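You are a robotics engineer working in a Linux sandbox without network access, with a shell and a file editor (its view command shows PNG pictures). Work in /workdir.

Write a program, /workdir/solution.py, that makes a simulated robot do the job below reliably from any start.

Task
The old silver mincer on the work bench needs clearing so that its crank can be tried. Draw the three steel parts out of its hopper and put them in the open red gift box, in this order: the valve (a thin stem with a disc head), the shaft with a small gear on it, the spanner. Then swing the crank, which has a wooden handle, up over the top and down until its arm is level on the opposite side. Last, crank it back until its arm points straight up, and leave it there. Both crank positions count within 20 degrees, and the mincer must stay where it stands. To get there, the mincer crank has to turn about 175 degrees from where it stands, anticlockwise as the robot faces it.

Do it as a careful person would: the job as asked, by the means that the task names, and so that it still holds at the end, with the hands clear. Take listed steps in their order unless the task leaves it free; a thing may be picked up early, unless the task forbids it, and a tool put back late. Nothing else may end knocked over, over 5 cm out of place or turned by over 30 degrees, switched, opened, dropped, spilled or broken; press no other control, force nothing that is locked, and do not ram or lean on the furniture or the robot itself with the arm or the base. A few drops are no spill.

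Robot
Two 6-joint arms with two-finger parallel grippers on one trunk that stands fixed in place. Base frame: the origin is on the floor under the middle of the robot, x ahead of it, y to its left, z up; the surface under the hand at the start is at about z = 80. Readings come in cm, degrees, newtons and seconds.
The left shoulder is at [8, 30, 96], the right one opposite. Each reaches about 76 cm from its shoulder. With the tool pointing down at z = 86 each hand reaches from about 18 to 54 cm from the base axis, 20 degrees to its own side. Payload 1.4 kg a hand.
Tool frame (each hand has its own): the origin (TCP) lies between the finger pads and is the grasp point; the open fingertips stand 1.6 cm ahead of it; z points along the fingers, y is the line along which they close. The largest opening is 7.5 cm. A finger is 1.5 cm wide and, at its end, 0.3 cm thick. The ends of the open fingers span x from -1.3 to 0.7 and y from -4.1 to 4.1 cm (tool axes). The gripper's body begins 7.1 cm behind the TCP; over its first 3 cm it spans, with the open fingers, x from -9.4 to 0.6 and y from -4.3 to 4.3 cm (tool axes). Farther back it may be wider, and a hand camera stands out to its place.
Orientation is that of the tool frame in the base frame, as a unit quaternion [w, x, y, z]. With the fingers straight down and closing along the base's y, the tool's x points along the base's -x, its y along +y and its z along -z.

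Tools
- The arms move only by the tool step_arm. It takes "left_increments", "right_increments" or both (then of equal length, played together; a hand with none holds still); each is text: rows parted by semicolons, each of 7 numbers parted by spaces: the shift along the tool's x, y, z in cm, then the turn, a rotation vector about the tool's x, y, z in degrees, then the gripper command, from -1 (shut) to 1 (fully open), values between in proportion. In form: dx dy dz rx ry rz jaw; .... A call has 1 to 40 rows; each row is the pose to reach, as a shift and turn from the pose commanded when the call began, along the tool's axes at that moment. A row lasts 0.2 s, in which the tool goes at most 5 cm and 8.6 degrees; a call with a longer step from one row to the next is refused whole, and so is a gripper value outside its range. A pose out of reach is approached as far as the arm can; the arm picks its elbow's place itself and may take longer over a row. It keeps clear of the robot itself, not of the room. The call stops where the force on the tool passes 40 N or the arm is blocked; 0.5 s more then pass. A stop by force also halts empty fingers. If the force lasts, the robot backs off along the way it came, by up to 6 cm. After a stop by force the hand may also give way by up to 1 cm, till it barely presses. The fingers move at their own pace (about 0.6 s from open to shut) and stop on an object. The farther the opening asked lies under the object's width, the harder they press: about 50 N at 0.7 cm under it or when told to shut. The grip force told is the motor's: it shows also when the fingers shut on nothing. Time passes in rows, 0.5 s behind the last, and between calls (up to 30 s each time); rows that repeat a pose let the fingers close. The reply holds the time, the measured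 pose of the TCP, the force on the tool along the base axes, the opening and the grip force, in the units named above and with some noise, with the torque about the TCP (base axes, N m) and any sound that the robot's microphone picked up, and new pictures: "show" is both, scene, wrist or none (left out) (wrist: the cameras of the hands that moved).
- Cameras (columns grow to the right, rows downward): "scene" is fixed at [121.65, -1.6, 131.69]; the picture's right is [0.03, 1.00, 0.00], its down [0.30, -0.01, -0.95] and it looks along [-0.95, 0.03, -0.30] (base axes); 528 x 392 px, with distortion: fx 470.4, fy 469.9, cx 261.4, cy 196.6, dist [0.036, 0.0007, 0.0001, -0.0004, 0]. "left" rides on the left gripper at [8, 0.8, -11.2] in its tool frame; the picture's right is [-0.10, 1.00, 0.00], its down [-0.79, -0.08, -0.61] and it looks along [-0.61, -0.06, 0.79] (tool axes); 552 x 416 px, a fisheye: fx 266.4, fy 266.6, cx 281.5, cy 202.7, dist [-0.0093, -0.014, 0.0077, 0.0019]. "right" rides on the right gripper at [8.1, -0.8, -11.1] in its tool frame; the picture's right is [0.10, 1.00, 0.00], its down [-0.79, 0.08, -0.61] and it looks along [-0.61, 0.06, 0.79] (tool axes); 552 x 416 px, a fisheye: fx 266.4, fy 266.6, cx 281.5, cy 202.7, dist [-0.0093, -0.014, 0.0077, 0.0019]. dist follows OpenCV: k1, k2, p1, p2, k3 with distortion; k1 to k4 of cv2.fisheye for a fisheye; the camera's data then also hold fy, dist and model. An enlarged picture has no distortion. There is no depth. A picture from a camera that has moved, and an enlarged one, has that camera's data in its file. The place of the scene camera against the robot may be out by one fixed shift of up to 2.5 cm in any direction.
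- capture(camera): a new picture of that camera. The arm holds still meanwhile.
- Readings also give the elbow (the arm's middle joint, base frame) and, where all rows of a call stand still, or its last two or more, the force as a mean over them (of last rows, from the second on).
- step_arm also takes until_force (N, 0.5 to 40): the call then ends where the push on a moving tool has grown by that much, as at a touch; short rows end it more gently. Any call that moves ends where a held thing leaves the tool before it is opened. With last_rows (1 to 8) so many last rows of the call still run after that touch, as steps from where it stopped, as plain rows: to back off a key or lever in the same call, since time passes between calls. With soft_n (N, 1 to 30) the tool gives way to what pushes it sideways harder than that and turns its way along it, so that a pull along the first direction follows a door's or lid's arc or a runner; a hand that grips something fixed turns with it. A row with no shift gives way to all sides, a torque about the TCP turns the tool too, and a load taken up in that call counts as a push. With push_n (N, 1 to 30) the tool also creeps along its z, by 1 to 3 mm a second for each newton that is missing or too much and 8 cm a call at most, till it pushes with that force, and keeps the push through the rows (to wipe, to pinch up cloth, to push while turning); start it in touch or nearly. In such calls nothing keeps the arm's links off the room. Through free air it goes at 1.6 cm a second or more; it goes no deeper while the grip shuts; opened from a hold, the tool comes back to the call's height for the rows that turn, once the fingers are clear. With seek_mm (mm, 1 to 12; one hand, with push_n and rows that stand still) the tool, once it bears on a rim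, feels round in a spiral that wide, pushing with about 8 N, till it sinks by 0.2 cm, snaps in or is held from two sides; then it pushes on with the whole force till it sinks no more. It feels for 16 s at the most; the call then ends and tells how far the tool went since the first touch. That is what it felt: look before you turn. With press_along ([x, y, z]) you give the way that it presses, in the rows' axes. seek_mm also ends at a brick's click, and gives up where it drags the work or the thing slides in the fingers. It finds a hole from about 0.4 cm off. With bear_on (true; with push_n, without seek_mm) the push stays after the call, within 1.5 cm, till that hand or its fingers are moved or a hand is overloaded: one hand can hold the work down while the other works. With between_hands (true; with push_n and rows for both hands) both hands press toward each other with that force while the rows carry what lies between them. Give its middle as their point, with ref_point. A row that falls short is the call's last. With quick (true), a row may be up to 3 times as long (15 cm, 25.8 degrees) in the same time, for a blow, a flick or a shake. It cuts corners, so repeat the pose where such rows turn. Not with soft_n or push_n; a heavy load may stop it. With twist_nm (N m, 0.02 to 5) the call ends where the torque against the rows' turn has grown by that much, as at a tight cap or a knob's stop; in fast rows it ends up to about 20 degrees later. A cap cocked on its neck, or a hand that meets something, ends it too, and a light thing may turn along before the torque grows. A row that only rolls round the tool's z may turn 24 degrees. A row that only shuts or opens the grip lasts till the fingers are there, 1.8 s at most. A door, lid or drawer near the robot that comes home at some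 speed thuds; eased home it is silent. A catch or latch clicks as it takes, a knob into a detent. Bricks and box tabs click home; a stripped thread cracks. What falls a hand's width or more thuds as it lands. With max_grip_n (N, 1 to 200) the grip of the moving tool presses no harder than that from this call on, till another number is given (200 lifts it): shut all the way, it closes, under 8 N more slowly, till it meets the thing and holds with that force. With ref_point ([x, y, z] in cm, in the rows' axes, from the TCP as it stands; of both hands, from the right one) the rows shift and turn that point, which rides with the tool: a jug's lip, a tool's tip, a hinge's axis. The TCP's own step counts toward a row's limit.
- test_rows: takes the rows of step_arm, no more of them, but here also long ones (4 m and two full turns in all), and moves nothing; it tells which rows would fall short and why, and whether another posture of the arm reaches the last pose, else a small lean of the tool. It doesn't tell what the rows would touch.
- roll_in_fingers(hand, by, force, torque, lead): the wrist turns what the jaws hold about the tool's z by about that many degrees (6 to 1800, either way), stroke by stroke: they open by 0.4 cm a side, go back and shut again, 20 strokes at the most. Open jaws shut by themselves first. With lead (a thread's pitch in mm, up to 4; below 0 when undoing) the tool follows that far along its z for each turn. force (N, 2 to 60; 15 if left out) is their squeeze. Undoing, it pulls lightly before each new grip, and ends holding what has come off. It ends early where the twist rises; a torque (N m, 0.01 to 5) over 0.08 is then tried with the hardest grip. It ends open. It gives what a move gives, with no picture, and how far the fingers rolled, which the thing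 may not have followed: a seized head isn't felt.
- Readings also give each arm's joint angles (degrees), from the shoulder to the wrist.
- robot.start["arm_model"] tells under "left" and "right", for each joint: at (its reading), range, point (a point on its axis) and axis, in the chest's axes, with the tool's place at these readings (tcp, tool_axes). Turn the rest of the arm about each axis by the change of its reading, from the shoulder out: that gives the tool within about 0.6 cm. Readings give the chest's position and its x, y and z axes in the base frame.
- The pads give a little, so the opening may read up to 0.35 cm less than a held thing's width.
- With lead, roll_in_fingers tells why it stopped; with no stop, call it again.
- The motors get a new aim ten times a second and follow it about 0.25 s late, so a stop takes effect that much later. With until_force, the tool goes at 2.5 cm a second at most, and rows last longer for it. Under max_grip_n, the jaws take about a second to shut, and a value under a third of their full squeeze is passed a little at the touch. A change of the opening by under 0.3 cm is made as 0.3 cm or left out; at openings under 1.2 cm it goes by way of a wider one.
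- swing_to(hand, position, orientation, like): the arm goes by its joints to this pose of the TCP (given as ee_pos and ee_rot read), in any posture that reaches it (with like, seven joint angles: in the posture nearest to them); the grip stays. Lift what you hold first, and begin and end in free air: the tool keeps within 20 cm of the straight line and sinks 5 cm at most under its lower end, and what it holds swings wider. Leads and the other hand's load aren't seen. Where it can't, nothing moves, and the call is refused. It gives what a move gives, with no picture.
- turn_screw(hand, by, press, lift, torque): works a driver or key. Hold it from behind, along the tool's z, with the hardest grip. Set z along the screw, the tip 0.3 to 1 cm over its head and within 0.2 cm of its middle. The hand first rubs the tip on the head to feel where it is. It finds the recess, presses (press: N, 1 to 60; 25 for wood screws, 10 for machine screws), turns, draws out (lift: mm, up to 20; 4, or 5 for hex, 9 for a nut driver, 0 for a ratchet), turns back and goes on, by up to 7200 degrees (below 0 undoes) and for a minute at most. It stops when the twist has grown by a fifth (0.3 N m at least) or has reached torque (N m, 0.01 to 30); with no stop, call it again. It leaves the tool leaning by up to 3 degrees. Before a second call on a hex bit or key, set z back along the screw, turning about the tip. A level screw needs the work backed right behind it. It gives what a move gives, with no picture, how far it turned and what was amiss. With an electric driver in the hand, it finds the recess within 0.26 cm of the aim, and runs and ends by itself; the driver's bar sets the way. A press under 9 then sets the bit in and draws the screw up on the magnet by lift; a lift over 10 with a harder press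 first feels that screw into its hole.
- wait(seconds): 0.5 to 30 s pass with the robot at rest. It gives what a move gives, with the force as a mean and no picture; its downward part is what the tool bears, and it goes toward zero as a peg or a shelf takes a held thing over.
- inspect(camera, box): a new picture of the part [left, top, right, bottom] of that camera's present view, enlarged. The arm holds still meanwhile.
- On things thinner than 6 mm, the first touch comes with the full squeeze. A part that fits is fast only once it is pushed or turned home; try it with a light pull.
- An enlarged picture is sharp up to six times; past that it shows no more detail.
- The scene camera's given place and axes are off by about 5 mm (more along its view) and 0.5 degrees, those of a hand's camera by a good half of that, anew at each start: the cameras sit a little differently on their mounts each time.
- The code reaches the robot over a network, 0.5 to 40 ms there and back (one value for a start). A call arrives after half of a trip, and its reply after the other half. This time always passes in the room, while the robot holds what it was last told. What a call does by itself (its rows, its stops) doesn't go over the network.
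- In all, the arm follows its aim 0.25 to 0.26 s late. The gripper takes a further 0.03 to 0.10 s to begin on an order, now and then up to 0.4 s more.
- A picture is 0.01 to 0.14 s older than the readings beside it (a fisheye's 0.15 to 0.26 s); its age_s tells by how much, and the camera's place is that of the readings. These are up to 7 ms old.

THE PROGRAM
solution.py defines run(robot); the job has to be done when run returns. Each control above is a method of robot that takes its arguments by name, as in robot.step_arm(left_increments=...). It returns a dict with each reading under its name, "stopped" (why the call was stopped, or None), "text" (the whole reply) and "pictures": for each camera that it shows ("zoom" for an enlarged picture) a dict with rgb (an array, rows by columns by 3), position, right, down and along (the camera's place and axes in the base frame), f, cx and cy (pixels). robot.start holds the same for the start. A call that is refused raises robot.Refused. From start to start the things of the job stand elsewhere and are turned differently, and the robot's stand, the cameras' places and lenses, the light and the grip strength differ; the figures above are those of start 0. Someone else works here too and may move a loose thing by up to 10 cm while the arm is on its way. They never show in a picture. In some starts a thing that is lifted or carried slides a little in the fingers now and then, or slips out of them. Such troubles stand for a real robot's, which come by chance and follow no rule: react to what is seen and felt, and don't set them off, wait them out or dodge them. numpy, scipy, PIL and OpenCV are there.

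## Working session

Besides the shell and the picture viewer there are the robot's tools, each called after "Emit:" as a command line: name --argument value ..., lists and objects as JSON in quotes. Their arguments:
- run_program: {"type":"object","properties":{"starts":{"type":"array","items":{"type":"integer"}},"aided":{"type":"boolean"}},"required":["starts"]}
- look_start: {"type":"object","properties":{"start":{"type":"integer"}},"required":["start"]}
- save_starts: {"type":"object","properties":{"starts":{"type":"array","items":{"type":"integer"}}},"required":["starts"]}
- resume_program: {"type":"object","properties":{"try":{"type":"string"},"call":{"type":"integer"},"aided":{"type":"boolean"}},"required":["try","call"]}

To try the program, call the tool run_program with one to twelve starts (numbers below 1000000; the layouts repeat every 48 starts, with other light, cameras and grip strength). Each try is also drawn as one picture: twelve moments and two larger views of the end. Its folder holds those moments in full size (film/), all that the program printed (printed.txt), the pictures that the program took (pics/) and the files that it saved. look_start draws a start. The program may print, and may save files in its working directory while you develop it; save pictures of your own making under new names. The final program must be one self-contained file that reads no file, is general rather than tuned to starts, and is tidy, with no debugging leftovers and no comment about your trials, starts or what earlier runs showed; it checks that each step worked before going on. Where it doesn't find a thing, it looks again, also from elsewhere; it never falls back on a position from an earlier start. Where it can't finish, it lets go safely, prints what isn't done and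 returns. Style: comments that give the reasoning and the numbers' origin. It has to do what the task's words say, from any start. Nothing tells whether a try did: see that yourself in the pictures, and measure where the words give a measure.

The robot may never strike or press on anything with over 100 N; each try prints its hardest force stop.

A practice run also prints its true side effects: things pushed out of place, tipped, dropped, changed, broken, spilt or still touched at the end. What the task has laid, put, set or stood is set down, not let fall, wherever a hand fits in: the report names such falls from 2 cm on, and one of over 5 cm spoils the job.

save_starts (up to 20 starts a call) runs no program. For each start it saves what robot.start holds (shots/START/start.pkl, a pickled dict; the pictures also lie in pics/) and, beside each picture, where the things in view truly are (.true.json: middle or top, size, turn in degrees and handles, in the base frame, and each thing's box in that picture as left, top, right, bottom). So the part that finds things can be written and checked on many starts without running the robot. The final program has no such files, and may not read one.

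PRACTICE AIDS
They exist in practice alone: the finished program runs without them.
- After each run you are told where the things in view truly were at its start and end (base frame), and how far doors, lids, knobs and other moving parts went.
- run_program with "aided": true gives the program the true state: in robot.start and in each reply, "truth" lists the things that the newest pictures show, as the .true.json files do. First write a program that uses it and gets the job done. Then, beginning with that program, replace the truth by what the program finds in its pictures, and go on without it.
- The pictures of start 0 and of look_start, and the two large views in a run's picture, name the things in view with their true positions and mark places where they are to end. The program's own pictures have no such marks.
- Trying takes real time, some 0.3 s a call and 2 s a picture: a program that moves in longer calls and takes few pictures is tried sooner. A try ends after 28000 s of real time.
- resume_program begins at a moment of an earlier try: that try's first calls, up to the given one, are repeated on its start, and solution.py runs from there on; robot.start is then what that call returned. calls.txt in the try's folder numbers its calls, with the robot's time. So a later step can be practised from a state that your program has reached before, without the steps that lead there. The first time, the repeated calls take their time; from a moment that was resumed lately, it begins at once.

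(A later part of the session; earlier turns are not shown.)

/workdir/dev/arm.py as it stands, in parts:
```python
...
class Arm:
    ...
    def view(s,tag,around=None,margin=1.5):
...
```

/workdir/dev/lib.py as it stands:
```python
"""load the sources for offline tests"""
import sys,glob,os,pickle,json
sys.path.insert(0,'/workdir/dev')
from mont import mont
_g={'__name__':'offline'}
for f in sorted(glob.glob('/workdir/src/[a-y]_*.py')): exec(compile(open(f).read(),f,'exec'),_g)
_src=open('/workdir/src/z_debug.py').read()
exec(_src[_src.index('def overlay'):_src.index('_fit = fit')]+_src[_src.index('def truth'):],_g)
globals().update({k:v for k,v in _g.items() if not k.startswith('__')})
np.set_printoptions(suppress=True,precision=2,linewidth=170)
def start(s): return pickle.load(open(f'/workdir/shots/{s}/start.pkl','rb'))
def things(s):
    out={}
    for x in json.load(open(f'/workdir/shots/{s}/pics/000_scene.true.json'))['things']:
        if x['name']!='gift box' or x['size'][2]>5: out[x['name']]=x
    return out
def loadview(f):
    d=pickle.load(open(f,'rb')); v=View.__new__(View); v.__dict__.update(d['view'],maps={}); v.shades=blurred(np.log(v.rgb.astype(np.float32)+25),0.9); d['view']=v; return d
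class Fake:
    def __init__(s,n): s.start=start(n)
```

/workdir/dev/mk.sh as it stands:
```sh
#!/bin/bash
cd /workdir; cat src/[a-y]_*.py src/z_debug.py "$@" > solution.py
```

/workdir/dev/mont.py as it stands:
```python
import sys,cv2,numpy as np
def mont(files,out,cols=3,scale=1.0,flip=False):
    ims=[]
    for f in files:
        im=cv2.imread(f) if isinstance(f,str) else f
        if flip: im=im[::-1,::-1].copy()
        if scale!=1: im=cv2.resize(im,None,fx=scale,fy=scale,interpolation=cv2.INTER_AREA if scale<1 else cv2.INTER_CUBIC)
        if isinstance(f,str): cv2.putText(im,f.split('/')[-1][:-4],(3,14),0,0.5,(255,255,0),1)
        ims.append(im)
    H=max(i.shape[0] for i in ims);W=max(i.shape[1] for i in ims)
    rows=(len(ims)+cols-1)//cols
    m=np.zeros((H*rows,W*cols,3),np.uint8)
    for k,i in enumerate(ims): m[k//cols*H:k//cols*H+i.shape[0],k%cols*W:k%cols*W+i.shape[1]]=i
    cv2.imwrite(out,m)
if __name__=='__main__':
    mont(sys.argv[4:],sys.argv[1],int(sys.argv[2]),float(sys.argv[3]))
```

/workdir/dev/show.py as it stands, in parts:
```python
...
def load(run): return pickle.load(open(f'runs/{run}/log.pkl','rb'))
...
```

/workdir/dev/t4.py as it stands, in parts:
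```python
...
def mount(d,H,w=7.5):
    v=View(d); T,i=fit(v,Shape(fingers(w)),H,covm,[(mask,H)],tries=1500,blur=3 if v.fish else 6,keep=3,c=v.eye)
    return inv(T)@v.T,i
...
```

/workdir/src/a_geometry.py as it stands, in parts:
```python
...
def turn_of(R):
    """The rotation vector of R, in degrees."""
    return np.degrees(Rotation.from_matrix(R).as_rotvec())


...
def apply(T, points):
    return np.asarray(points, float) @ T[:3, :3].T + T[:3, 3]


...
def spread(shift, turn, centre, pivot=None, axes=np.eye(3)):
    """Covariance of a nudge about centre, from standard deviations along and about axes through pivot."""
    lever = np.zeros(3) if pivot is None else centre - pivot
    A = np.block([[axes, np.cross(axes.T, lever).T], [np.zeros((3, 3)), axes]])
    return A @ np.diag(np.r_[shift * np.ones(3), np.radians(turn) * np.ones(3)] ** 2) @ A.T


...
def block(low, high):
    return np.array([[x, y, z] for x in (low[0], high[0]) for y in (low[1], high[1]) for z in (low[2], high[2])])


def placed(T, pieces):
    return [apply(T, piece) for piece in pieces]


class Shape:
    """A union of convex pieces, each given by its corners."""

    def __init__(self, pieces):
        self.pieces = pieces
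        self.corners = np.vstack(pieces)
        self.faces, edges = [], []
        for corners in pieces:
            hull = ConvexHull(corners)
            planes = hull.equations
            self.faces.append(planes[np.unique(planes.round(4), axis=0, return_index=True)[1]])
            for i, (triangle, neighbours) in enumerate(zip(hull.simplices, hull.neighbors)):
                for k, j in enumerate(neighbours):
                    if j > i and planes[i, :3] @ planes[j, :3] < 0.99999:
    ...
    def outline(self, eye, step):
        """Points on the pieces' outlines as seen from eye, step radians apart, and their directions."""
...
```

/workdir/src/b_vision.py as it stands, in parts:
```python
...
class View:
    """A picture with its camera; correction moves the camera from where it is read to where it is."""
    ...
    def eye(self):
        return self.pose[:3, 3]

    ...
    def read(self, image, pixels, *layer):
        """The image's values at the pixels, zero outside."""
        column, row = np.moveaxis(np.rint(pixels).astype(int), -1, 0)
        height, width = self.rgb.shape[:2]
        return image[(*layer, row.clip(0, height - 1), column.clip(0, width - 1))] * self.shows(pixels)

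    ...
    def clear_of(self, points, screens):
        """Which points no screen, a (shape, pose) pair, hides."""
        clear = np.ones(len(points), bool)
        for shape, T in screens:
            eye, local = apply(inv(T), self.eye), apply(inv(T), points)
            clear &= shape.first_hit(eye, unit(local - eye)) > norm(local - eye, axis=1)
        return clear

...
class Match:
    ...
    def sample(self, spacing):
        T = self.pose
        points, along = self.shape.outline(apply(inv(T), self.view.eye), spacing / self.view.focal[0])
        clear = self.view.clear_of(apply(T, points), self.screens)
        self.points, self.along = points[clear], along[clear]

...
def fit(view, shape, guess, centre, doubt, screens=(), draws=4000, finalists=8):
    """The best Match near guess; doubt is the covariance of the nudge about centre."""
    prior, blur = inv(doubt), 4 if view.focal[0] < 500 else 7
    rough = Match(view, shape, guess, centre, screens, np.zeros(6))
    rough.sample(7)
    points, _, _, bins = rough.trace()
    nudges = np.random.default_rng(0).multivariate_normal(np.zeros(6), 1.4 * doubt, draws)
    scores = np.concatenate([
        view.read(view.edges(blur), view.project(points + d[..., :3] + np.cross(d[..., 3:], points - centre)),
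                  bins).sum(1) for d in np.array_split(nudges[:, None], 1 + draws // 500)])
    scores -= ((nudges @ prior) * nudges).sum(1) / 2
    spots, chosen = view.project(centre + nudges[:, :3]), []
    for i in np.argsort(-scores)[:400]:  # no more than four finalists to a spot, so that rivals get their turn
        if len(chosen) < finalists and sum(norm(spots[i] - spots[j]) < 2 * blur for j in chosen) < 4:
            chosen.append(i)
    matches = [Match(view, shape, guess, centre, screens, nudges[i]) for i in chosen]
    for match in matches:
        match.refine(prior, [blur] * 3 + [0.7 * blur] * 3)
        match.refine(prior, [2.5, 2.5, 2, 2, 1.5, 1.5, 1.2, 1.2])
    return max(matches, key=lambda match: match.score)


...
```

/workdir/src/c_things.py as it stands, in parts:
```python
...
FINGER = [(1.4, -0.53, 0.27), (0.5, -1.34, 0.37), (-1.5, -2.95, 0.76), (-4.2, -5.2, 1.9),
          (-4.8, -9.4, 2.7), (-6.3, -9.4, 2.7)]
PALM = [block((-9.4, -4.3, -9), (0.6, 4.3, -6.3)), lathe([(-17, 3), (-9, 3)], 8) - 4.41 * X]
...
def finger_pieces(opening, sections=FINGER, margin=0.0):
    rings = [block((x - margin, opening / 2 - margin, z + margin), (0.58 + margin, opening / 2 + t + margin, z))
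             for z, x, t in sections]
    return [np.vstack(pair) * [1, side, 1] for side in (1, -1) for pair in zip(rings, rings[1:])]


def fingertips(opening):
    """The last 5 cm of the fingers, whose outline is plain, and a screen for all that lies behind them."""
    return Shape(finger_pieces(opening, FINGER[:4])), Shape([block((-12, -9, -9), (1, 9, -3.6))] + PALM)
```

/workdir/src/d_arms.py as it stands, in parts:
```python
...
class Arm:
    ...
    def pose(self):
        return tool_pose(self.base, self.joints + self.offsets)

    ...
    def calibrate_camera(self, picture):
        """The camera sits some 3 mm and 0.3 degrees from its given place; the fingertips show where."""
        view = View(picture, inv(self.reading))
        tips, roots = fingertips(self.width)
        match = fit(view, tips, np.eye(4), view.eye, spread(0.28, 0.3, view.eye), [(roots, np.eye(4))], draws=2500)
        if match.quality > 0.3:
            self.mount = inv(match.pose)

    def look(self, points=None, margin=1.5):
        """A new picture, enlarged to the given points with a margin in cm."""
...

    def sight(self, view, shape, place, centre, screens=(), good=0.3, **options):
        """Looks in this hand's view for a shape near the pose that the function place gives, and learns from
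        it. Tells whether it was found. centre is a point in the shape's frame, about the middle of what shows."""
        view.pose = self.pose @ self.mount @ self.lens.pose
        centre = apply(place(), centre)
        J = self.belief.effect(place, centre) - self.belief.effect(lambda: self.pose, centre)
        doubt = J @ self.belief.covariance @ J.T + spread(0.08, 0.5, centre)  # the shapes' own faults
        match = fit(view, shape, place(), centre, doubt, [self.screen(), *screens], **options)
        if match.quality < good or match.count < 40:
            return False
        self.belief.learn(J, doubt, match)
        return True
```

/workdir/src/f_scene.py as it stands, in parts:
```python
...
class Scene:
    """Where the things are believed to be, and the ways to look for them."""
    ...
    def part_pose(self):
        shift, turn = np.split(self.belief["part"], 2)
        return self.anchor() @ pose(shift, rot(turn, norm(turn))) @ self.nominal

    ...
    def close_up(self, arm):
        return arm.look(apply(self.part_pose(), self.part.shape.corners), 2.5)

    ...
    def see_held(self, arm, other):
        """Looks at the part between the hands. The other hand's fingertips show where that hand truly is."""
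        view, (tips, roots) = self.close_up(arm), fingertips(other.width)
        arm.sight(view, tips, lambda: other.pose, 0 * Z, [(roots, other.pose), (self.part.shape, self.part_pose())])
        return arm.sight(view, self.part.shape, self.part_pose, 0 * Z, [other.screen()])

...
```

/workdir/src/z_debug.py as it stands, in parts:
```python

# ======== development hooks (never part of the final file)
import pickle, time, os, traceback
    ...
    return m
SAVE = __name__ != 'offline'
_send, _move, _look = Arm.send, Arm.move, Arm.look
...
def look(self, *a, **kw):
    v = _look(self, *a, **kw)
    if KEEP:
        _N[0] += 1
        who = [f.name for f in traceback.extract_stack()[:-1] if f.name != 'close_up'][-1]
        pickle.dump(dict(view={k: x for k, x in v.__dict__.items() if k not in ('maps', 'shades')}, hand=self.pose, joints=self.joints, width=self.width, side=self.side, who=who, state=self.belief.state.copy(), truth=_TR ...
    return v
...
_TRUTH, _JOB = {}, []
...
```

View /workdir/dev/m.png

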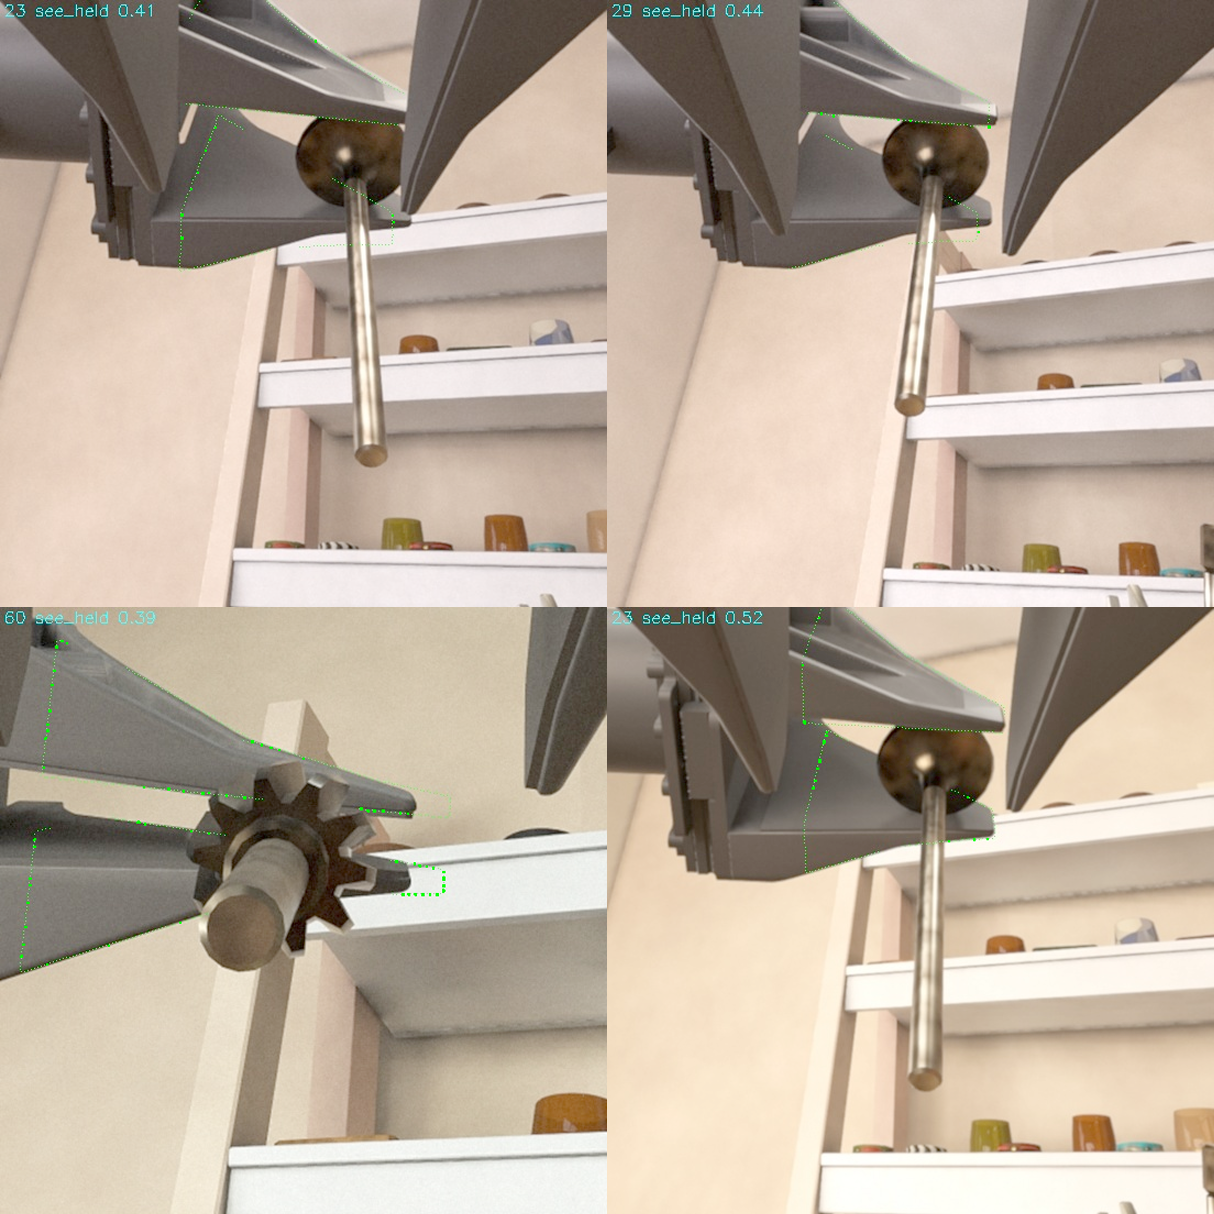

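```bash
cd /workdir && python - <<'E'
def sub(f,a,b):
    s=open(f).read(); assert s.count(a)==1,(f,a); open(f,'w').write(s.replace(a,b))
sub('src/z_debug.py',"job=_JOB and dict(seats=","cov=self.belief.covariance.copy(), arms=_JOB and {a.side: (a.joints, a.width, a.mount, a.laden, a.lens.pose) for a in (_JOB[0].left, _JOB[0].right)}, track=_JOB and _JOB[0].part and (_JOB[0].anchor(), _JOB[0].nominal), job=_JOB and dict(seats=")
# screens that ride with the matched shape
sub('src/b_vision.py','''        clear = self.view.clear_of(apply(T, points), self.screens)
''','''        clear = self.view.clear_of(apply(T, points), self.screens) & (points[:, 2] > self.shape.cut)
''')
sub('src/a_geometry.py','''    """A union of convex pieces, each given by its corners."""

    def __init__(self, pieces):
        self.pieces = pieces
''','''    """A union of convex pieces, each given by its corners. Below the height cut, its outline isn't the thing's."""

    def __init__(self, pieces, cut=-np.inf):
        self.pieces, self.cut = pieces, cut
''')
sub('src/c_things.py','''def fingertips(opening):
    """The last 5 cm of the fingers, whose outline is plain, and a screen for all that lies behind them."""
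    return Shape(finger_pieces(opening, FINGER[:4])), Shape([block((-12, -9, -9), (1, 9, -3.6))] + PALM)
''','''def fingertips(opening, held=()):
    """The fingers with the pieces that they hold. Only their last 5 cm have a plain outline."""
    return Shape([*finger_pieces(opening), *held], cut=-3.6)
''')
sub('src/d_arms.py','''        tips, roots = fingertips(self.width)
        match = fit(view, tips, np.eye(4), view.eye, spread(0.28, 0.3, view.eye), [(roots, np.eye(4))], draws=2500)
''','''        match = fit(view, fingertips(self.width), np.eye(4), view.eye, spread(0.28, 0.3, view.eye), draws=2500)
''')
sub('src/f_scene.py','''        view, (tips, roots) = self.close_up(arm), fingertips(other.width)
        arm.sight(view, tips, lambda: other.pose, 0 * Z, [(roots, other.pose), (self.part.shape, self.part_pose())])
        return''','''        view = arm.look(np.vstack([apply(self.part_pose(), self.part.shape.corners), other.pose[:3, 3]]), 2.5)
        if other.laden:  # the long edges of the fingers alone could be matched anywhere along them
            whole = fingertips(other.width, placed(inv(other.pose) @ self.part_pose(), self.part.shape.pieces))
            arm.sight(view, whole, lambda: other.pose, 0 * Z, faults=(0.3, 1.5))
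        arm.sight(view, fingertips(other.width), lambda: other.pose, 0 * Z, [(self.part.shape, self.part_pose())])
        return''')
sub('src/d_arms.py','''    def sight(self, view, shape, place, centre, screens=(), good=0.3, **options):''','''    def sight(self, view, shape, place, centre, screens=(), good=0.3, faults=(0.08, 0.5), **options):''')
sub('src/d_arms.py','''spread(0.08, 0.5, centre)  # the shapes' own faults''','''spread(*faults, centre)''')
sub('src/b_vision.py','''    nudges = np.random.default_rng(0).multivariate_normal(np.zeros(6), 1.4 * doubt, draws)
''','''    rng = np.random.default_rng(0)  # some draws go far afield, in case the guess is worse than it is thought to be
    nudges = rng.multivariate_normal(np.zeros(6), doubt, draws) * rng.uniform(0.8, 2, (draws, 1))
''')
E
cat > dev/t3.py <<'E'
from lib import *
import lib
for s in (0,5,9,22,30,41):
    sc=Scene(Fake(s)); print(s,[ (a.mount[:3,3].round(2),turn_of(a.mount[:3,:3]).round(2)) for a in (sc.left,sc.right)])
E
cd dev; python t3.py; mkdir -p /tmp/o; cd ..; git --version 2>/dev/null; cp runs/024_start55/solution.py /tmp/o/old.py; python - <<'E'
import pickle,numpy as np
np.set_printoptions(suppress=True,precision=2,linewidth=170)
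g={'__name__':'offline'}; s=open('/tmp/o/old.py').read(); exec(s[:s.index('# ======== dev')],g)
class F:
    def __init__(s,n): s.start=pickle.load(open(f'/workdir/shots/{n}/start.pkl','rb'))
for s in (0,5,9,22,30,41):
    sc=g['Scene'](F(s)); print(s,[ (a.mount[:3,3].round(2),g['turn_of'](a.mount[:3,:3]).round(2)) for a in (sc.left,sc.right)])
E
```

```text
0 [(array([-0.17, -0.11,  0.31]), array([ 0.1 ,  0.11, -0.05])), (array([-0.34, -0.  , -0.3 ]), array([-0.07,  0.03,  0.03]))]
5 [(array([-0.49, -0.08,  0.22]), array([ 0.01,  0.07, -0.  ])), (array([-0.02, -0.07,  0.03]), array([ 0.02,  0.07, -0.02]))]
9 [(array([-0.05,  0.11,  0.13]), array([ 0.01,  0.11, -0.06])), (array([ 0.02,  0.31, -0.14]), array([-0.1 ,  0.08, -0.02]))]
22 [(array([-0.13, -0.19,  0.5 ]), array([-0.02,  0.18,  0.07])), (array([-0.28,  0.  , -0.06]), array([ 0.04,  0.05, -0.03]))]
30 [(array([-0.01,  0.25,  0.12]), array([-0.01,  0.12, -0.09])), (array([-0.16, -0.46,  0.07]), array([0.08, 0.08, 0.08]))]
41 [(array([ 0.15,  0.07, -0.37]), array([ 0.03,  0.07, -0.04])), (array([-0.12, -0.04, -0.26]), array([ 0.11,  0.04, -0.05]))]
0 [(array([-0.13, -0.11,  0.17]), array([ 0.09,  0.  , -0.03])), (array([-0.31, -0.01, -0.41]), array([-0.07, -0.03,  0.05]))]
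5 [(array([-0.45, -0.07,  0.1 ]), array([-0.01, -0.05,  0.02])), (array([ 0.01, -0.07, -0.07]), array([ 0.02, -0.01,  0.01]))]
9 [(array([-0.01,  0.12,  0.02]), array([-0.02,  0.02, -0.04])), (array([ 0.06,  0.3 , -0.25]), array([-0.08, -0.01, -0.05]))]
22 [(array([-0.07, -0.18,  0.32]), array([0.  , 0.04, 0.04])), (array([-0.24, -0.  , -0.16]), array([ 0.04, -0.04, -0.03]))]
30 [(array([ 0.04,  0.25, -0.01]), array([-0.02,  0.03, -0.07])), (array([-0.12, -0.47, -0.05]), array([0.09, 0.  , 0.09]))]
41 [(array([ 0.18,  0.07, -0.45]), array([ 0.  , -0.  , -0.01])), (array([-0.09, -0.04, -0.35]), array([ 0.12, -0.05, -0.07]))]
```

```bash
cd /workdir/dev && cat > t3.py <<'E'
from lib import *
import lib
S=[int(x) for x in os.listdir('/workdir/shots')][:24]
def cal(shape,screens):
    out=[]
    for s in S:
        st=start(s)
        for side in ('left','right'):
            w,x,y,z=st[side+'_ee_rot']; R=pose(st[side+'_ee_pos'],Rotation.from_quat([x,y,z,w]).as_matrix())
            v=V.setdefault((s,side),View(st['pictures'][side],inv(R)))
            m=fit(v,shape,np.eye(4),v.eye,spread(.28,.3,v.eye),screens,draws=1000,finalists=4); out.append([*-m.d[:3],m.quality,m.count])
    out=np.array(out); return out.mean(0),out.std(0)
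V={}
print('old',*cal(Shape(finger_pieces(7.5,FINGER[:4])),[(Shape([block((-12,-9,-9),(1,9,-3.6))]+PALM),np.eye(4))]))
for cut in (-3.6,-2.8,-2): print(cut,*cal(Shape(finger_pieces(7.5),cut),[]))
E
python t3.py
```

```text
old [-0.13  0.01 -0.02  0.72 73.73] [0.23 0.16 0.28 0.03 5.15]
-3.6 [ -0.19   0.01   0.09   0.71 114.71] [0.24 0.16 0.3  0.02 2.85]
-2.8 [-0.17  0.02  0.07  0.72 96.71] [0.24 0.16 0.29 0.02 2.35]
-2 [-0.15  0.02  0.04  0.72 79.04] [0.24 0.16 0.29 0.02 2.06]
```

```bash
cd /workdir && python - <<'E'
def sub(f,a,b):
    s=open(f).read(); assert s.count(a)==1,(f,a); open(f,'w').write(s.replace(a,b))
sub('src/c_things.py','''def fingertips(opening, held=()):
    """The fingers with the pieces that they hold. Only their last 5 cm have a plain outline."""
    return Shape([*finger_pieces(opening), *held], cut=-3.6)
''','''def fingertips(opening, held=(), length=5.0):
    """The last cm of the fingers, whose outline is plain, with the pieces that they hold."""
    return Shape([*finger_pieces(opening), *held], cut=FINGER[0][0] - length)
''')
sub('src/d_arms.py','''fit(view, fingertips(self.width), np.eye(4), view.eye, spread(0.28, 0.3, view.eye), draws=2500)''','''fit(view, fingertips(self.width, length=3.4), np.eye(4), view.eye, spread(0.28, 0.3, view.eye))''')
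E
bash dev/mk.sh
```

```text
(no output)
```

Emit:
run_program --starts '[117,119,136,122,123,124,125,126]' --aided true

```text
start 117: the program ran to its end; ended at 308 s after 224 calls; force stops 0; side effects: none; picture: runs/025_start117/film.png
truly, at the start (base frame, cm): engine valve middle [73.3, 5.3, 97.8], turned 65.0 degrees; gift box middle [54.3, -17.8, 84.8], turned 21.0 degrees; pinion shaft middle [69.8, 1.8, 98.0], turned 65.0 degrees; old spanner middle [72.0, 5.2, 97.5], turned 65.0 degrees; mincer crank middle [62.6, -6.6, 91.9], turned to -56.8 degrees (shut 0.0, open 360.0); strap drawer middle [65.7, -30.0, 66.9], slid to 0.0 (shut 0.0, open 32.0); tag drawer middle [65.7, 20.5, 66.9], slid to 0.0 (shut 0.0, open 32.0); ribbon bracelet middle [77.5, 29.0, 81.1], turned -90.0 degrees; leather key fob middle [80.0, -25.9, 80.3], turned -90.0 degrees; mincer ornament middle [75.8, 4.9, 87.8], turned 90.0 degrees; sponge middle [80.0, 45.0, 81.6]; care card middle [78.5, -12.2, 80.1], turned -90.0 degrees; corded bracelet middle [80.0, -44.0, 80.8], turned -90.0 degrees
truly, at the end (base frame, cm): engine valve middle [53.9, -19.2, 81.4], turned -76.0 degrees; gift box middle [54.3, -17.8, 84.8], turned 21.0 degrees; pinion shaft middle [54.5, -15.9, 81.6], turned -90.0 degrees; mincer crank middle [62.4, 5.7, 102.4], turned to 28.0 degrees (shut 0.0, open 360.0); ribbon bracelet middle [77.5, 29.0, 81.1], turned -90.0 degrees; mincer ornament middle [75.7, 4.7, 87.8], turned 87.0 degrees; mincer ring nut middle [77.2, 4.8, 90.7], turned to 0.0 degrees (shut 0.0, open 120.0); corded bracelet middle [80.0, -44.0, 80.8], turned -90.0 degrees; sponge middle [80.0, 45.0, 81.6]; leather key fob middle [80.0, -25.9, 80.3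], turned -90.0 degrees; leather strap middle [76.5, -65.0, 80.2], turned -92.0 degrees; tag drawer middle [65.7, 20.5, 66.9], slid to 0.0 (shut 0.0, open 32.0); box lid middle [89.2, 26.0, 83.2], turned -86.0 degrees
truly, parts that move: mincer crank turns from 0 (shut) to 360 (open) degrees: -56.8 at the start, -57.3 to 117.8 on the way, 28 at the end; strap drawer slides from 0 (shut) to 320 (open) mm: 0 at the start, 0 to 0 on the way, 0 at the end; tag drawer slides from 0 (shut) to 320 (open) mm: 0 at the start, 0 to 0 on the way, 0 at the end; mincer ring nut turns from 0 (shut) to 120 (open) degrees: 0 at the start, 0 to 0 on the way, 0 at the end; brown fob key ring turns from -120 (shut) to 120 (open) degrees: -0.1 at the start, -0.1 to -0.1 on the way, -0.1 at the end; brown fob rivet slides from 0 (shut) to 3 (open) mm: 0 at the start, 0 to 0 on the way, 0 at the end; teal fob rivet slides from 0 (shut) to 3 (open) mm: 0 at the start, 0 to 0 on the way, 0 at the end; teal fob key ring turns from -120 (shut) to 120 (open) degrees: -0.1 at the start, -0.1 to -0.1 on the way, -0.1 at the end
Done: the three parts are in the gift box, and the crank has been over and stands upright.

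start 119: the program ran to its end; ended at 336 s after 240 calls; force stops 0; side effects: none; picture: runs/025_start119/film.png
truly, at the start (base frame, cm): engine valve middle [73.3, 5.3, 97.8], turned 65.0 degrees; gift box middle [58.1, -14.7, 84.8], turned -71.0 degrees; pinion shaft middle [69.8, 1.8, 98.0], turned 65.0 degrees; old spanner middle [72.0, 5.2, 97.5], turned 65.0 degrees; mincer crank middle [62.6, -6.6, 91.9], turned to -56.8 degrees (shut 0.0, open 360.0); strap drawer middle [65.7, -30.0, 66.9], slid to 0.0 (shut 0.0, open 32.0); tag drawer middle [65.7, 20.5, 66.9], slid to 0.0 (shut 0.0, open 32.0); ribbon bracelet middle [77.5, 29.0, 81.1], turned -90.0 degrees; leather key fob middle [80.0, -25.9, 80.3], turned -90.0 degrees; mincer ornament middle [75.8, 4.9, 87.8], turned 90.0 degrees; care card middle [78.5, -12.2, 80.1], turned -90.0 degrees; sponge middle [80.0, 45.0, 81.6]
truly, at the end (base frame, cm): gift box middle [58.6, -14.9, 84.8], turned -70.0 degrees; pinion shaft middle [57.9, -14.8, 81.6], turned -63.0 degrees; mincer crank middle [62.5, 5.3, 102.4], turned to 27.8 degrees (shut 0.0, open 360.0); ribbon bracelet middle [77.5, 29.0, 81.1], turned -90.0 degrees; mincer ornament middle [75.8, 4.8, 87.8], turned 89.0 degrees; corded bracelet middle [80.0, -44.0, 80.8], turned -90.0 degrees; mincer ring nut middle [77.3, 4.9, 90.7], turned to 0.0 degrees (shut 0.0, open 120.0); sponge middle [80.0, 45.0, 81.6]; leather key fob middle [80.0, -25.9, 80.3], turned -90.0 degrees; leather strap middle [76.5, -65.0, 80.2], turned -92.0 degrees; brown fob key ring middle [80.0, -21.8, 80.3], turned to -0.1 degrees (shut -120.0, open 120.0); ribbon bracelet middle [87.5, -35.0, 81.2], turned -90.0 degrees; tag drawer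 middle [65.7, 20.5, 66.9], slid to 0.0 (shut 0.0, open 32.0); box lid middle [89.2, 26.0, 83.2], turned -86.0 degrees; strap drawer middle [65.7, -30.0, 66.9], slid to 0.0 (shut 0.0, open 32.0)
truly, parts that move: mincer crank turns from 0 (shut) to 360 (open) degrees: -56.8 at the start, -57.3 to 119.7 on the way, 27.8 at the end; strap drawer slides from 0 (shut) to 320 (open) mm: 0 at the start, 0 to 0 on the way, 0 at the end; tag drawer slides from 0 (shut) to 320 (open) mm: 0 at the start, 0 to 0 on the way, 0 at the end; mincer ring nut turns from 0 (shut) to 120 (open) degrees: 0 at the start, 0 to 0 on the way, 0 at the end; brown fob key ring turns from -120 (shut) to 120 (open) degrees: -0.1 at the start, -0.1 to -0.1 on the way, -0.1 at the end; teal fob key ring turns from -120 (shut) to 120 (open) degrees: -0.1 at the start, -0.1 to -0.1 on the way, -0.1 at the end; brown fob rivet slides from 0 (shut) to 3 (open) mm: 0 at the start, 0 to 0 on the way, 0 at the end; cash box key turns from 0 (shut) to 90 (open) degrees: -0 at the start, -0 to -0 on the way, -0 at the end
Done: the three parts are in the gift box, and the crank has been over and stands upright.

start 136: the program ran to its end; ended at 332 s after 224 calls; force stops 0; side effects: none; picture: runs/025_start136/film.png
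truly, at the start (base frame, cm): engine valve middle [63.3, 5.3, 97.8], turned 65.0 degrees; gift box middle [56.0, -14.9, 84.8], turned -180.0 degrees; pinion shaft middle [59.8, 1.8, 98.0], turned 65.0 degrees; old spanner middle [62.0, 5.2, 97.5], turned 65.0 degrees; mincer crank middle [52.6, -6.6, 91.9], turned to -56.8 degrees (shut 0.0, open 360.0); strap drawer middle [55.7, -30.0, 66.9], slid to 0.0 (shut 0.0, open 32.0); tag drawer middle [55.7, 20.5, 66.9], slid to 0.0 (shut 0.0, open 32.0); ribbon bracelet middle [67.5, 29.0, 81.1], turned -90.0 degrees; leather key fob middle [70.0, -25.9, 80.3], turned -90.0 degrees; mincer ornament middle [65.8, 4.9, 87.8], turned 90.0 degrees; sponge middle [70.0, 45.0, 81.6]; care card middle [68.5, -12.2, 80.1], turned -90.0 degrees; mincer ring nut middle [67.3, 5.1, 90.7], turned to 0.0 degrees (shut 0.0, open 120.0); leather key fob middle [76.5, -25.9, 80.3], turned -90.0 degrees; box lid middle [79.2, 26.0, 83.2], turned -86.0 degrees; gift box middle [79.2, 26.0, 81.6], turned -86.0 degrees
truly, at the end (base frame, cm): engine valve middle [53.4, -14.2, 81.4], turned -42.0 degrees; gift box middle [56.0, -14.9, 84.8], turned -180.0 degrees; mincer crank middle [52.5, 5.4, 102.4], turned to 27.6 degrees (shut 0.0, open 360.0); ribbon bracelet middle [67.5, 29.0, 81.1], turned -90.0 degrees; mincer ornament middle [65.7, 4.8, 87.8], turned 88.0 degrees; corded bracelet middle [70.0, -44.0, 80.8], turned -90.0 degrees; mincer ring nut middle [67.3, 4.9, 90.7], turned to 0.0 degrees (shut 0.0, open 120.0); sponge middle [70.0, 45.0, 81.6]; leather key fob middle [70.0, -25.9, 80.3], turned -90.0 degrees; leather strap middle [66.5, -65.0, 80.2], turned -92.0 degrees; brown fob key ring middle [70.0, -21.8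, 80.3], turned to -0.1 degrees (shut -120.0, open 120.0); tag drawer middle [55.7, 20.5, 66.9], slid to 0.0 (shut 0.0, open 32.0); ribbon bracelet middle [77.5, -35.0, 81.2], turned -90.0 degrees
truly, parts that move: mincer crank turns from 0 (shut) to 360 (open) degrees: -56.8 at the start, -57.4 to 118.4 on the way, 27.6 at the end; strap drawer slides from 0 (shut) to 320 (open) mm: 0 at the start, 0 to 0 on the way, 0 at the end; tag drawer slides from 0 (shut) to 320 (open) mm: 0 at the start, 0 to 0 on the way, 0 at the end; mincer ring nut turns from 0 (shut) to 120 (open) degrees: 0 at the start, 0 to 0 on the way, 0 at the end; brown fob key ring turns from -120 (shut) to 120 (open) degrees: -0.1 at the start, -0.1 to -0.1 on the way, -0.1 at the end; teal fob key ring turns from -120 (shut) to 120 (open) degrees: -0.1 at the start, -0.1 to -0.1 on the way, -0.1 at the end; brown fob rivet slides from 0 (shut) to 3 (open) mm: 0 at the start, 0 to 0 on the way, 0 at the end; teal fob rivet slides from 0 (shut) to 3 (open) mm: 0 at the start, 0 to 0 on the way, 0 at the end
Done: the three parts are in the gift box, and the crank has been over and stands upright.

start 122: the program ran to its end; ended at 320 s after 243 calls; force stops 0; side effects: none; picture: runs/025_start122/film.png
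truly, at the start (base frame, cm): engine valve middle [68.3, 0.3, 97.8], turned 65.0 degrees; gift box middle [60.9, -40.7, 84.8], turned 174.0 degrees; pinion shaft middle [64.8, -3.2, 98.0], turned 65.0 degrees; old spanner middle [67.0, 0.2, 97.5], turned 65.0 degrees; mincer crank middle [57.6, -11.6, 91.9], turned to -56.8 degrees (shut 0.0, open 360.0); strap drawer middle [60.7, -35.0, 66.9], slid to 0.0 (shut 0.0, open 32.0); tag drawer middle [60.7, 15.5, 66.9], slid to 0.0 (shut 0.0, open 32.0); ribbon bracelet middle [72.5, 24.0, 81.1], turned -90.0 degrees; leather key fob middle [75.0, -30.9, 80.3], turned -90.0 degrees; sponge middle [75.0, 40.0, 81.6]; care card middle [73.5, -17.2, 80.1], turned -90.0 degrees; mincer ornament middle [70.8, -0.1, 87.8], turned 90.0 degrees; corded bracelet middle [75.0, -49.0, 80.8], turned -90.0 degrees; leather key fob middle [81.5, -30.9, 80.3], turned -90.0 degrees; mincer ring nut middle [72.3, 0.1, 90.7], turned to 0.0 degrees (shut 0.0, open 120.0); ribbon bracelet middle [82.5, -40.0, 81.2], turned -90.0 degrees
truly, at the end (base frame, cm): engine valve middle [60.2, -42.6, 81.4], turned 77.0 degrees; gift box middle [60.2, -40.5, 84.8], turned 176.0 degrees; pinion shaft middle [59.7, -39.6, 81.6], turned -67.0 degrees; old spanner middle [60.0, -44.3, 81.3], turned -14.0 degrees; mincer crank middle [57.5, 0.6, 102.4], turned to 28.5 degrees (shut 0.0, open 360.0); ribbon bracelet middle [72.5, 24.0, 81.1], turned -90.0 degrees; sponge middle [75.0, 40.0, 81.6]; mincer ornament middle [70.7, -0.2, 87.8], turned 88.0 degrees; corded bracelet middle [75.0, -49.0, 80.8], turned -90.0 degrees; mincer ring nut middle [72.2, -0.1, 90.7], turned to 0.0 degrees (shut 0.0, open 120.0); leather key fob middle [75.0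, -30.9, 80.3], turned -90.0 degrees; brown fob key ring middle [75.0, -26.8, 80.3], turned to -0.1 degrees (shut -120.0, open 120.0); strap drawer middle [60.7, -35.0, 66.9], slid to 0.0 (shut 0.0, open 32.0)
truly, parts that move: mincer crank turns from 0 (shut) to 360 (open) degrees: -56.8 at the start, -57.2 to 117.4 on the way, 28.5 at the end; strap drawer slides from 0 (shut) to 320 (open) mm: 0 at the start, 0 to 0 on the way, 0 at the end; tag drawer slides from 0 (shut) to 320 (open) mm: 0 at the start, 0 to 0 on the way, 0 at the end; mincer ring nut turns from 0 (shut) to 120 (open) degrees: 0 at the start, 0 to 0 on the way, 0 at the end; brown fob key ring turns from -120 (shut) to 120 (open) degrees: -0.1 at the start, -0.1 to -0.1 on the way, -0.1 at the end; press lever turns from 0 (shut) to 63 (open) degrees: -0 at the start, -0 to -0 on the way, -0 at the end; press ram slides from 0 (shut) to 30 (open) mm: 0 at the start, 0 to 0 on the way, 0 at the end; teal fob key ring turns from -120 (shut) to 120 (open) degrees: -0.1 at the start, -0.1 to -0.1 on the way, -0.1 at the end
Done: the three parts are in the gift box, and the crank has been over and stands upright.

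start 123: the program ran to its end; ended at 311 s after 235 calls; force stops 0; side effects: none; picture: runs/025_start123/film.png
truly, at the start (base frame, cm): engine valve middle [68.3, 10.3, 97.8], turned 65.0 degrees; gift box middle [57.3, -36.4, 84.8], turned 64.0 degrees; pinion shaft middle [64.8, 6.8, 98.0], turned 65.0 degrees; old spanner middle [67.0, 10.2, 97.5], turned 65.0 degrees; mincer crank middle [57.6, -1.6, 91.9], turned to -56.8 degrees (shut 0.0, open 360.0); strap drawer middle [60.7, -25.0, 66.9], slid to 0.0 (shut 0.0, open 32.0); tag drawer middle [60.7, 25.5, 66.9], slid to 0.0 (shut 0.0, open 32.0); ribbon bracelet middle [72.5, 34.0, 81.1], turned -90.0 degrees; mincer ornament middle [70.8, 9.9, 87.8], turned 90.0 degrees; leather key fob middle [75.0, -20.9, 80.3], turned -90.0 degrees; corded bracelet middle [75.0, -39.0, 80.8], turned -90.0 degrees; mincer ring nut middle [72.3, 10.1, 90.7], turned to 0.0 degrees (shut 0.0, open 120.0); sponge middle [75.0, 50.0, 81.6]; care card middle [73.5, -7.2, 80.1], turned -90.0 degrees; ribbon bracelet middle [82.5, -30.0, 81.2], turned -90.0 degrees; leather key fob middle [81.5, -20.9, 80.3], turned -90.0 degrees
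truly, at the end (base frame, cm): engine valve middle [55.5, -39.6, 81.4], turned -126.0 degrees; gift box middle [57.3, -36.4, 84.8], turned 64.0 degrees; pinion shaft middle [58.5, -34.0, 81.6], turned 88.0 degrees; old spanner middle [56.8, -38.1, 81.3], turned -30.0 degrees; mincer crank middle [57.5, 10.4, 102.4], turned to 28.6 degrees (shut 0.0, open 360.0); mincer ornament middle [70.8, 9.9, 87.8], turned 89.0 degrees; mincer ring nut middle [72.3, 10.0, 90.7], turned to 0.0 degrees (shut 0.0, open 120.0); ribbon bracelet middle [72.5, 34.0, 81.1], turned -90.0 degrees; corded bracelet middle [75.0, -39.0, 80.8], turned -90.0 degrees; leather strap middle [71.5, -60.0, 80.2], turned -92.0 degrees; sponge middle [75.0, 50.0, 81.6]; leather strap middle [77.0, -58.0, 80.2], turned -90.0 degrees; leather key fob middle [75.0, -20.9, 80.3], turned -90.0 degrees; tag drawer middle [60.7, 25.5, 66.9], slid to 0.0 (shut 0.0, open 32.0); box lid middle [84.2, 31.0, 83.2], turned -86.0 degrees; ribbon bracelet middle [82.5, -30.0, 81.2], turned -90.0 degrees
truly, parts that move: mincer crank turns from 0 (shut) to 360 (open) degrees: -56.8 at the start, -57.4 to 117.9 on the way, 28.6 at the end; strap drawer slides from 0 (shut) to 320 (open) mm: 0 at the start, 0 to 0 on the way, 0 at the end; tag drawer slides from 0 (shut) to 320 (open) mm: 0 at the start, 0 to 0 on the way, 0 at the end; mincer ring nut turns from 0 (shut) to 120 (open) degrees: 0 at the start, 0 to 0 on the way, 0 at the end; brown fob rivet slides from 0 (shut) to 3 (open) mm: 0 at the start, 0 to 0 on the way, 0 at the end; brown fob key ring turns from -120 (shut) to 120 (open) degrees: -0.1 at the start, -0.1 to -0.1 on the way, -0.1 at the end; press ram slides from 0 (shut) to 30 (open) mm: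 0 at the start, 0 to 0 on the way, 0 at the end; teal fob rivet slides from 0 (shut) to 3 (open) mm: 0 at the start, 0 to 0 on the way, 0 at the end
Done: the three parts are in the gift box, and the crank has been over and stands upright.

start 124: the program ran to its end; ended at 313 s after 229 calls; force stops 0; side effects: none; picture: runs/025_start124/film.png
truly, at the start (base frame, cm): engine valve middle [68.3, 10.3, 97.8], turned 65.0 degrees; gift box middle [62.7, -26.2, 84.8], turned 76.0 degrees; pinion shaft middle [64.8, 6.8, 98.0], turned 65.0 degrees; old spanner middle [67.0, 10.2, 97.5], turned 65.0 degrees; mincer crank middle [57.6, -1.6, 91.9], turned to -56.8 degrees (shut 0.0, open 360.0); tag drawer middle [60.7, 25.5, 66.9], slid to 0.0 (shut 0.0, open 32.0); strap drawer middle [60.7, -25.0, 66.9], slid to 0.0 (shut 0.0, open 32.0); ribbon bracelet middle [72.5, 34.0, 81.1], turned -90.0 degrees; mincer ornament middle [70.8, 9.9, 87.8], turned 90.0 degrees; leather key fob middle [75.0, -20.9, 80.3], turned -90.0 degrees; mincer ring nut middle [72.3, 10.1, 90.7], turned to 0.0 degrees (shut 0.0, open 120.0); brown fob key ring middle [75.0, -16.8, 80.3], turned to -0.1 degrees (shut -120.0, open 120.0); sponge middle [75.0, 50.0, 81.6]; care card middle [73.5, -7.2, 80.1], turned -90.0 degrees; ribbon bracelet middle [82.5, -30.0, 81.2], turned -90.0 degrees; leather key fob middle [81.5, -20.9, 80.3], turned -90.0 degrees
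truly, at the end (base frame, cm): engine valve middle [62.1, -26.3, 81.4], turned 86.0 degrees; gift box middle [62.5, -26.2, 84.8], turned 75.0 degrees; pinion shaft middle [63.2, -24.1, 81.5], turned 101.0 degrees; mincer crank middle [57.5, 10.5, 102.4], turned to 28.6 degrees (shut 0.0, open 360.0); mincer ornament middle [70.7, 9.8, 87.8], turned 89.0 degrees; mincer ring nut middle [72.3, 9.9, 90.7], turned to 0.0 degrees (shut 0.0, open 120.0); ribbon bracelet middle [72.5, 34.0, 81.1], turned -90.0 degrees; corded bracelet middle [75.0, -39.0, 80.8], turned -90.0 degrees; leather strap middle [71.5, -60.0, 80.2], turned -92.0 degrees; tag drawer middle [60.7, 25.5, 66.9], slid to 0.0 (shut 0.0, open 32.0); sponge middle [75.0, 50.0, 81.6]
truly, parts that move: mincer crank turns from 0 (shut) to 360 (open) degrees: -56.8 at the start, -57.5 to 118.3 on the way, 28.6 at the end; tag drawer slides from 0 (shut) to 320 (open) mm: 0 at the start, 0 to 0 on the way, 0 at the end; strap drawer slides from 0 (shut) to 320 (open) mm: 0 at the start, 0 to 0 on the way, 0 at the end; mincer ring nut turns from 0 (shut) to 120 (open) degrees: 0 at the start, 0 to 0 on the way, 0 at the end; brown fob key ring turns from -120 (shut) to 120 (open) degrees: -0.1 at the start, -0.1 to -0.1 on the way, -0.1 at the end; press lever turns from 0 (shut) to 63 (open) degrees: -0 at the start, -0 to -0 on the way, -0 at the end; press ram slides from 0 (shut) to 30 (open) mm: 0 at the start, 0 to 0 on the way, 0 at the end; teal fob key ring turns from -120 (shut) to 120 (open) degrees: -0.1 at the start, -0.1 to -0.1 on the way, -0.1 at the end
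Done: the three parts are in the gift box, and the crank has been over and stands upright.

start 125: the program ran to its end; ended at 312 s after 227 calls; force stops 0; side effects: none; picture: runs/025_start125/film.png
truly, at the start (base frame, cm): engine valve middle [73.3, 10.3, 97.8], turned 65.0 degrees; gift box middle [54.2, -25.1, 84.8], turned 23.0 degrees; pinion shaft middle [69.8, 6.8, 98.0], turned 65.0 degrees; old spanner middle [72.0, 10.2, 97.5], turned 65.0 degrees; mincer crank middle [62.6, -1.6, 91.9], turned to -56.8 degrees (shut 0.0, open 360.0); tag drawer middle [65.7, 25.5, 66.9], slid to 0.0 (shut 0.0, open 32.0); strap drawer middle [65.7, -25.0, 66.9], slid to 0.0 (shut 0.0, open 32.0); mincer ornament middle [75.8, 9.9, 87.8], turned 90.0 degrees; ribbon bracelet middle [77.5, 34.0, 81.1], turned -90.0 degrees; corded bracelet middle [80.0, -39.0, 80.8], turned -90.0 degrees; leather key fob middle [80.0, -20.9, 80.3], turned -90.0 degrees; mincer ring nut middle [77.3, 10.1, 90.7], turned to 0.0 degrees (shut 0.0, open 120.0); brown fob key ring middle [80.0, -16.8, 80.3], turned to -0.1 degrees (shut -120.0, open 120.0)
truly, at the end (base frame, cm): engine valve middle [52.9, -25.8, 81.4], turned 54.0 degrees; gift box middle [54.2, -25.1, 84.8], turned 23.0 degrees; pinion shaft middle [52.7, -23.4, 81.6], turned -64.0 degrees; old spanner middle [55.8, -29.2, 81.2], turned -76.0 degrees; mincer crank middle [62.5, 10.5, 102.4], turned to 29.1 degrees (shut 0.0, open 360.0); mincer ornament middle [75.8, 9.8, 87.8], turned 89.0 degrees; mincer ring nut middle [77.3, 10.0, 90.7], turned to 0.0 degrees (shut 0.0, open 120.0); ribbon bracelet middle [77.5, 34.0, 81.1], turned -90.0 degrees; corded bracelet middle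 [80.0, -39.0, 80.8], turned -90.0 degrees; leather strap middle [76.5, -60.0, 80.2], turned -92.0 degrees; tag drawer middle [65.7, 25.5, 66.9], slid to 0.0 (shut 0.0, open 32.0); sponge middle [80.0, 50.0, 81.6]; leather strap middle [82.0, -58.0, 80.2], turned -90.0 degrees; leather key fob middle [80.0, -20.9, 80.3], turned -90.0 degrees; box lid middle [89.2, 31.0, 83.2], turned -86.0 degrees
truly, parts that move: mincer crank turns from 0 (shut) to 360 (open) degrees: -56.8 at the start, -58 to 117.2 on the way, 29.1 at the end; tag drawer slides from 0 (shut) to 320 (open) mm: 0 at the start, 0 to 0 on the way, 0 at the end; strap drawer slides from 0 (shut) to 320 (open) mm: 0 at the start, 0 to 0 on the way, 0 at the end; mincer ring nut turns from 0 (shut) to 120 (open) degrees: 0 at the start, 0 to 0 on the way, 0 at the end; brown fob key ring turns from -120 (shut) to 120 (open) degrees: -0.1 at the start, -0.1 to -0.1 on the way, -0.1 at the end; brown fob rivet slides from 0 (shut) to 3 (open) mm: 0 at the start, 0 to 0 on the way, 0 at the end; teal fob rivet slides from 0 (shut) to 3 (open) mm: 0 at the start, 0 to 0 on the way, 0 at the end; teal fob key ring turns from -120 (shut) to 120 (open) degrees: -0.1 at the start, -0.1 to -0.1 on the way, -0.1 at the end
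Done: the three parts are in the gift box, and the crank has been over and stands upright.

start 126: the program ran to its end; ended at 312 s after 223 calls; force stops 0; side effects: none; picture: runs/025_start126/film.png
truly, at the start (base frame, cm): engine valve middle [68.3, 5.3, 97.8], turned 65.0 degrees; gift box middle [55.1, -18.9, 84.8], turned -20.0 degrees; pinion shaft middle [64.8, 1.8, 98.0], turned 65.0 degrees; old spanner middle [67.0, 5.2, 97.5], turned 65.0 degrees; mincer crank middle [57.6, -6.6, 91.9], turned to -56.8 degrees (shut 0.0, open 360.0); strap drawer middle [60.7, -30.0, 66.9], slid to 0.0 (shut 0.0, open 32.0); tag drawer middle [60.7, 20.5, 66.9], slid to 0.0 (shut 0.0, open 32.0); ribbon bracelet middle [72.5, 29.0, 81.1], turned -90.0 degrees; leather key fob middle [75.0, -25.9, 80.3], turned -90.0 degrees; mincer ornament middle [70.8, 4.9, 87.8], turned 90.0 degrees; sponge middle [75.0, 45.0, 81.6]; care card middle [73.5, -12.2, 80.1], turned -90.0 degrees; mincer ring nut middle [72.3, 5.1, 90.7], turned to 0.0 degrees (shut 0.0, open 120.0); leather key fob middle [81.5, -25.9, 80.3], turned -90.0 degrees; ribbon bracelet middle [82.5, -35.0, 81.2], turned -90.0 degrees; box lid middle [84.2, 26.0, 83.2], turned -86.0 degrees
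truly, at the end (base frame, cm): engine valve middle [55.1, -20.5, 81.4], turned 81.0 degrees; gift box middle [55.1, -18.9, 84.8], turned -20.0 degrees; pinion shaft middle [54.9, -17.9, 81.6], turned 99.0 degrees; old spanner middle [54.1, -22.3, 80.6], turned -106.0 degrees; mincer crank middle [57.5, 5.6, 102.4], turned to 28.5 degrees (shut 0.0, open 360.0); mincer ornament middle [70.7, 4.8, 87.8], turned 88.0 degrees; ribbon bracelet middle [72.5, 29.0, 81.1], turned -90.0 degrees; mincer ring nut middle [72.3, 4.9, 90.7], turned to 0.0 degrees (shut 0.0, open 120.0); corded bracelet middle [75.0, -44.0, 80.8], turned -90.0 degrees; sponge middle [75.0, 45.0, 81.6]; leather key fob middle [75.0, -25.9, 80.3], turned -90.0 degrees; tag drawer middle [60.7, 20.5, 66.9], slid to 0.0 (shut 0.0, open 32.0); leather strap middle [71.5, -65.0, 80.2], turned -92.0 degrees
truly, parts that move: mincer crank turns from 0 (shut) to 360 (open) degrees: -56.8 at the start, -57.3 to 118.4 on the way, 28.5 at the end; strap drawer slides from 0 (shut) to 320 (open) mm: 0 at the start, 0 to 0 on the way, 0 at the end; tag drawer slides from 0 (shut) to 320 (open) mm: 0 at the start, 0 to 0 on the way, 0 at the end; mincer ring nut turns from 0 (shut) to 120 (open) degrees: 0 at the start, 0 to 0 on the way, 0 at the end; brown fob key ring turns from -120 (shut) to 120 (open) degrees: -0.1 at the start, -0.1 to -0.1 on the way, -0.1 at the end; teal fob key ring turns from -120 (shut) to 120 (open) degrees: -0.1 at the start, -0.1 to -0.1 on the way, -0.1 at the end; teal fob rivet slides from 0 (shut) to 3 (open) mm: 0 at the start, 0 to 0 on the way, 0 at the end; brown fob rivet slides from 0 (shut) to 3 (open) mm: 0 at the start, 0 to 0 on the way, 0 at the end
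Done: the three parts are in the gift box, and the crank has been over and stands upright.
```

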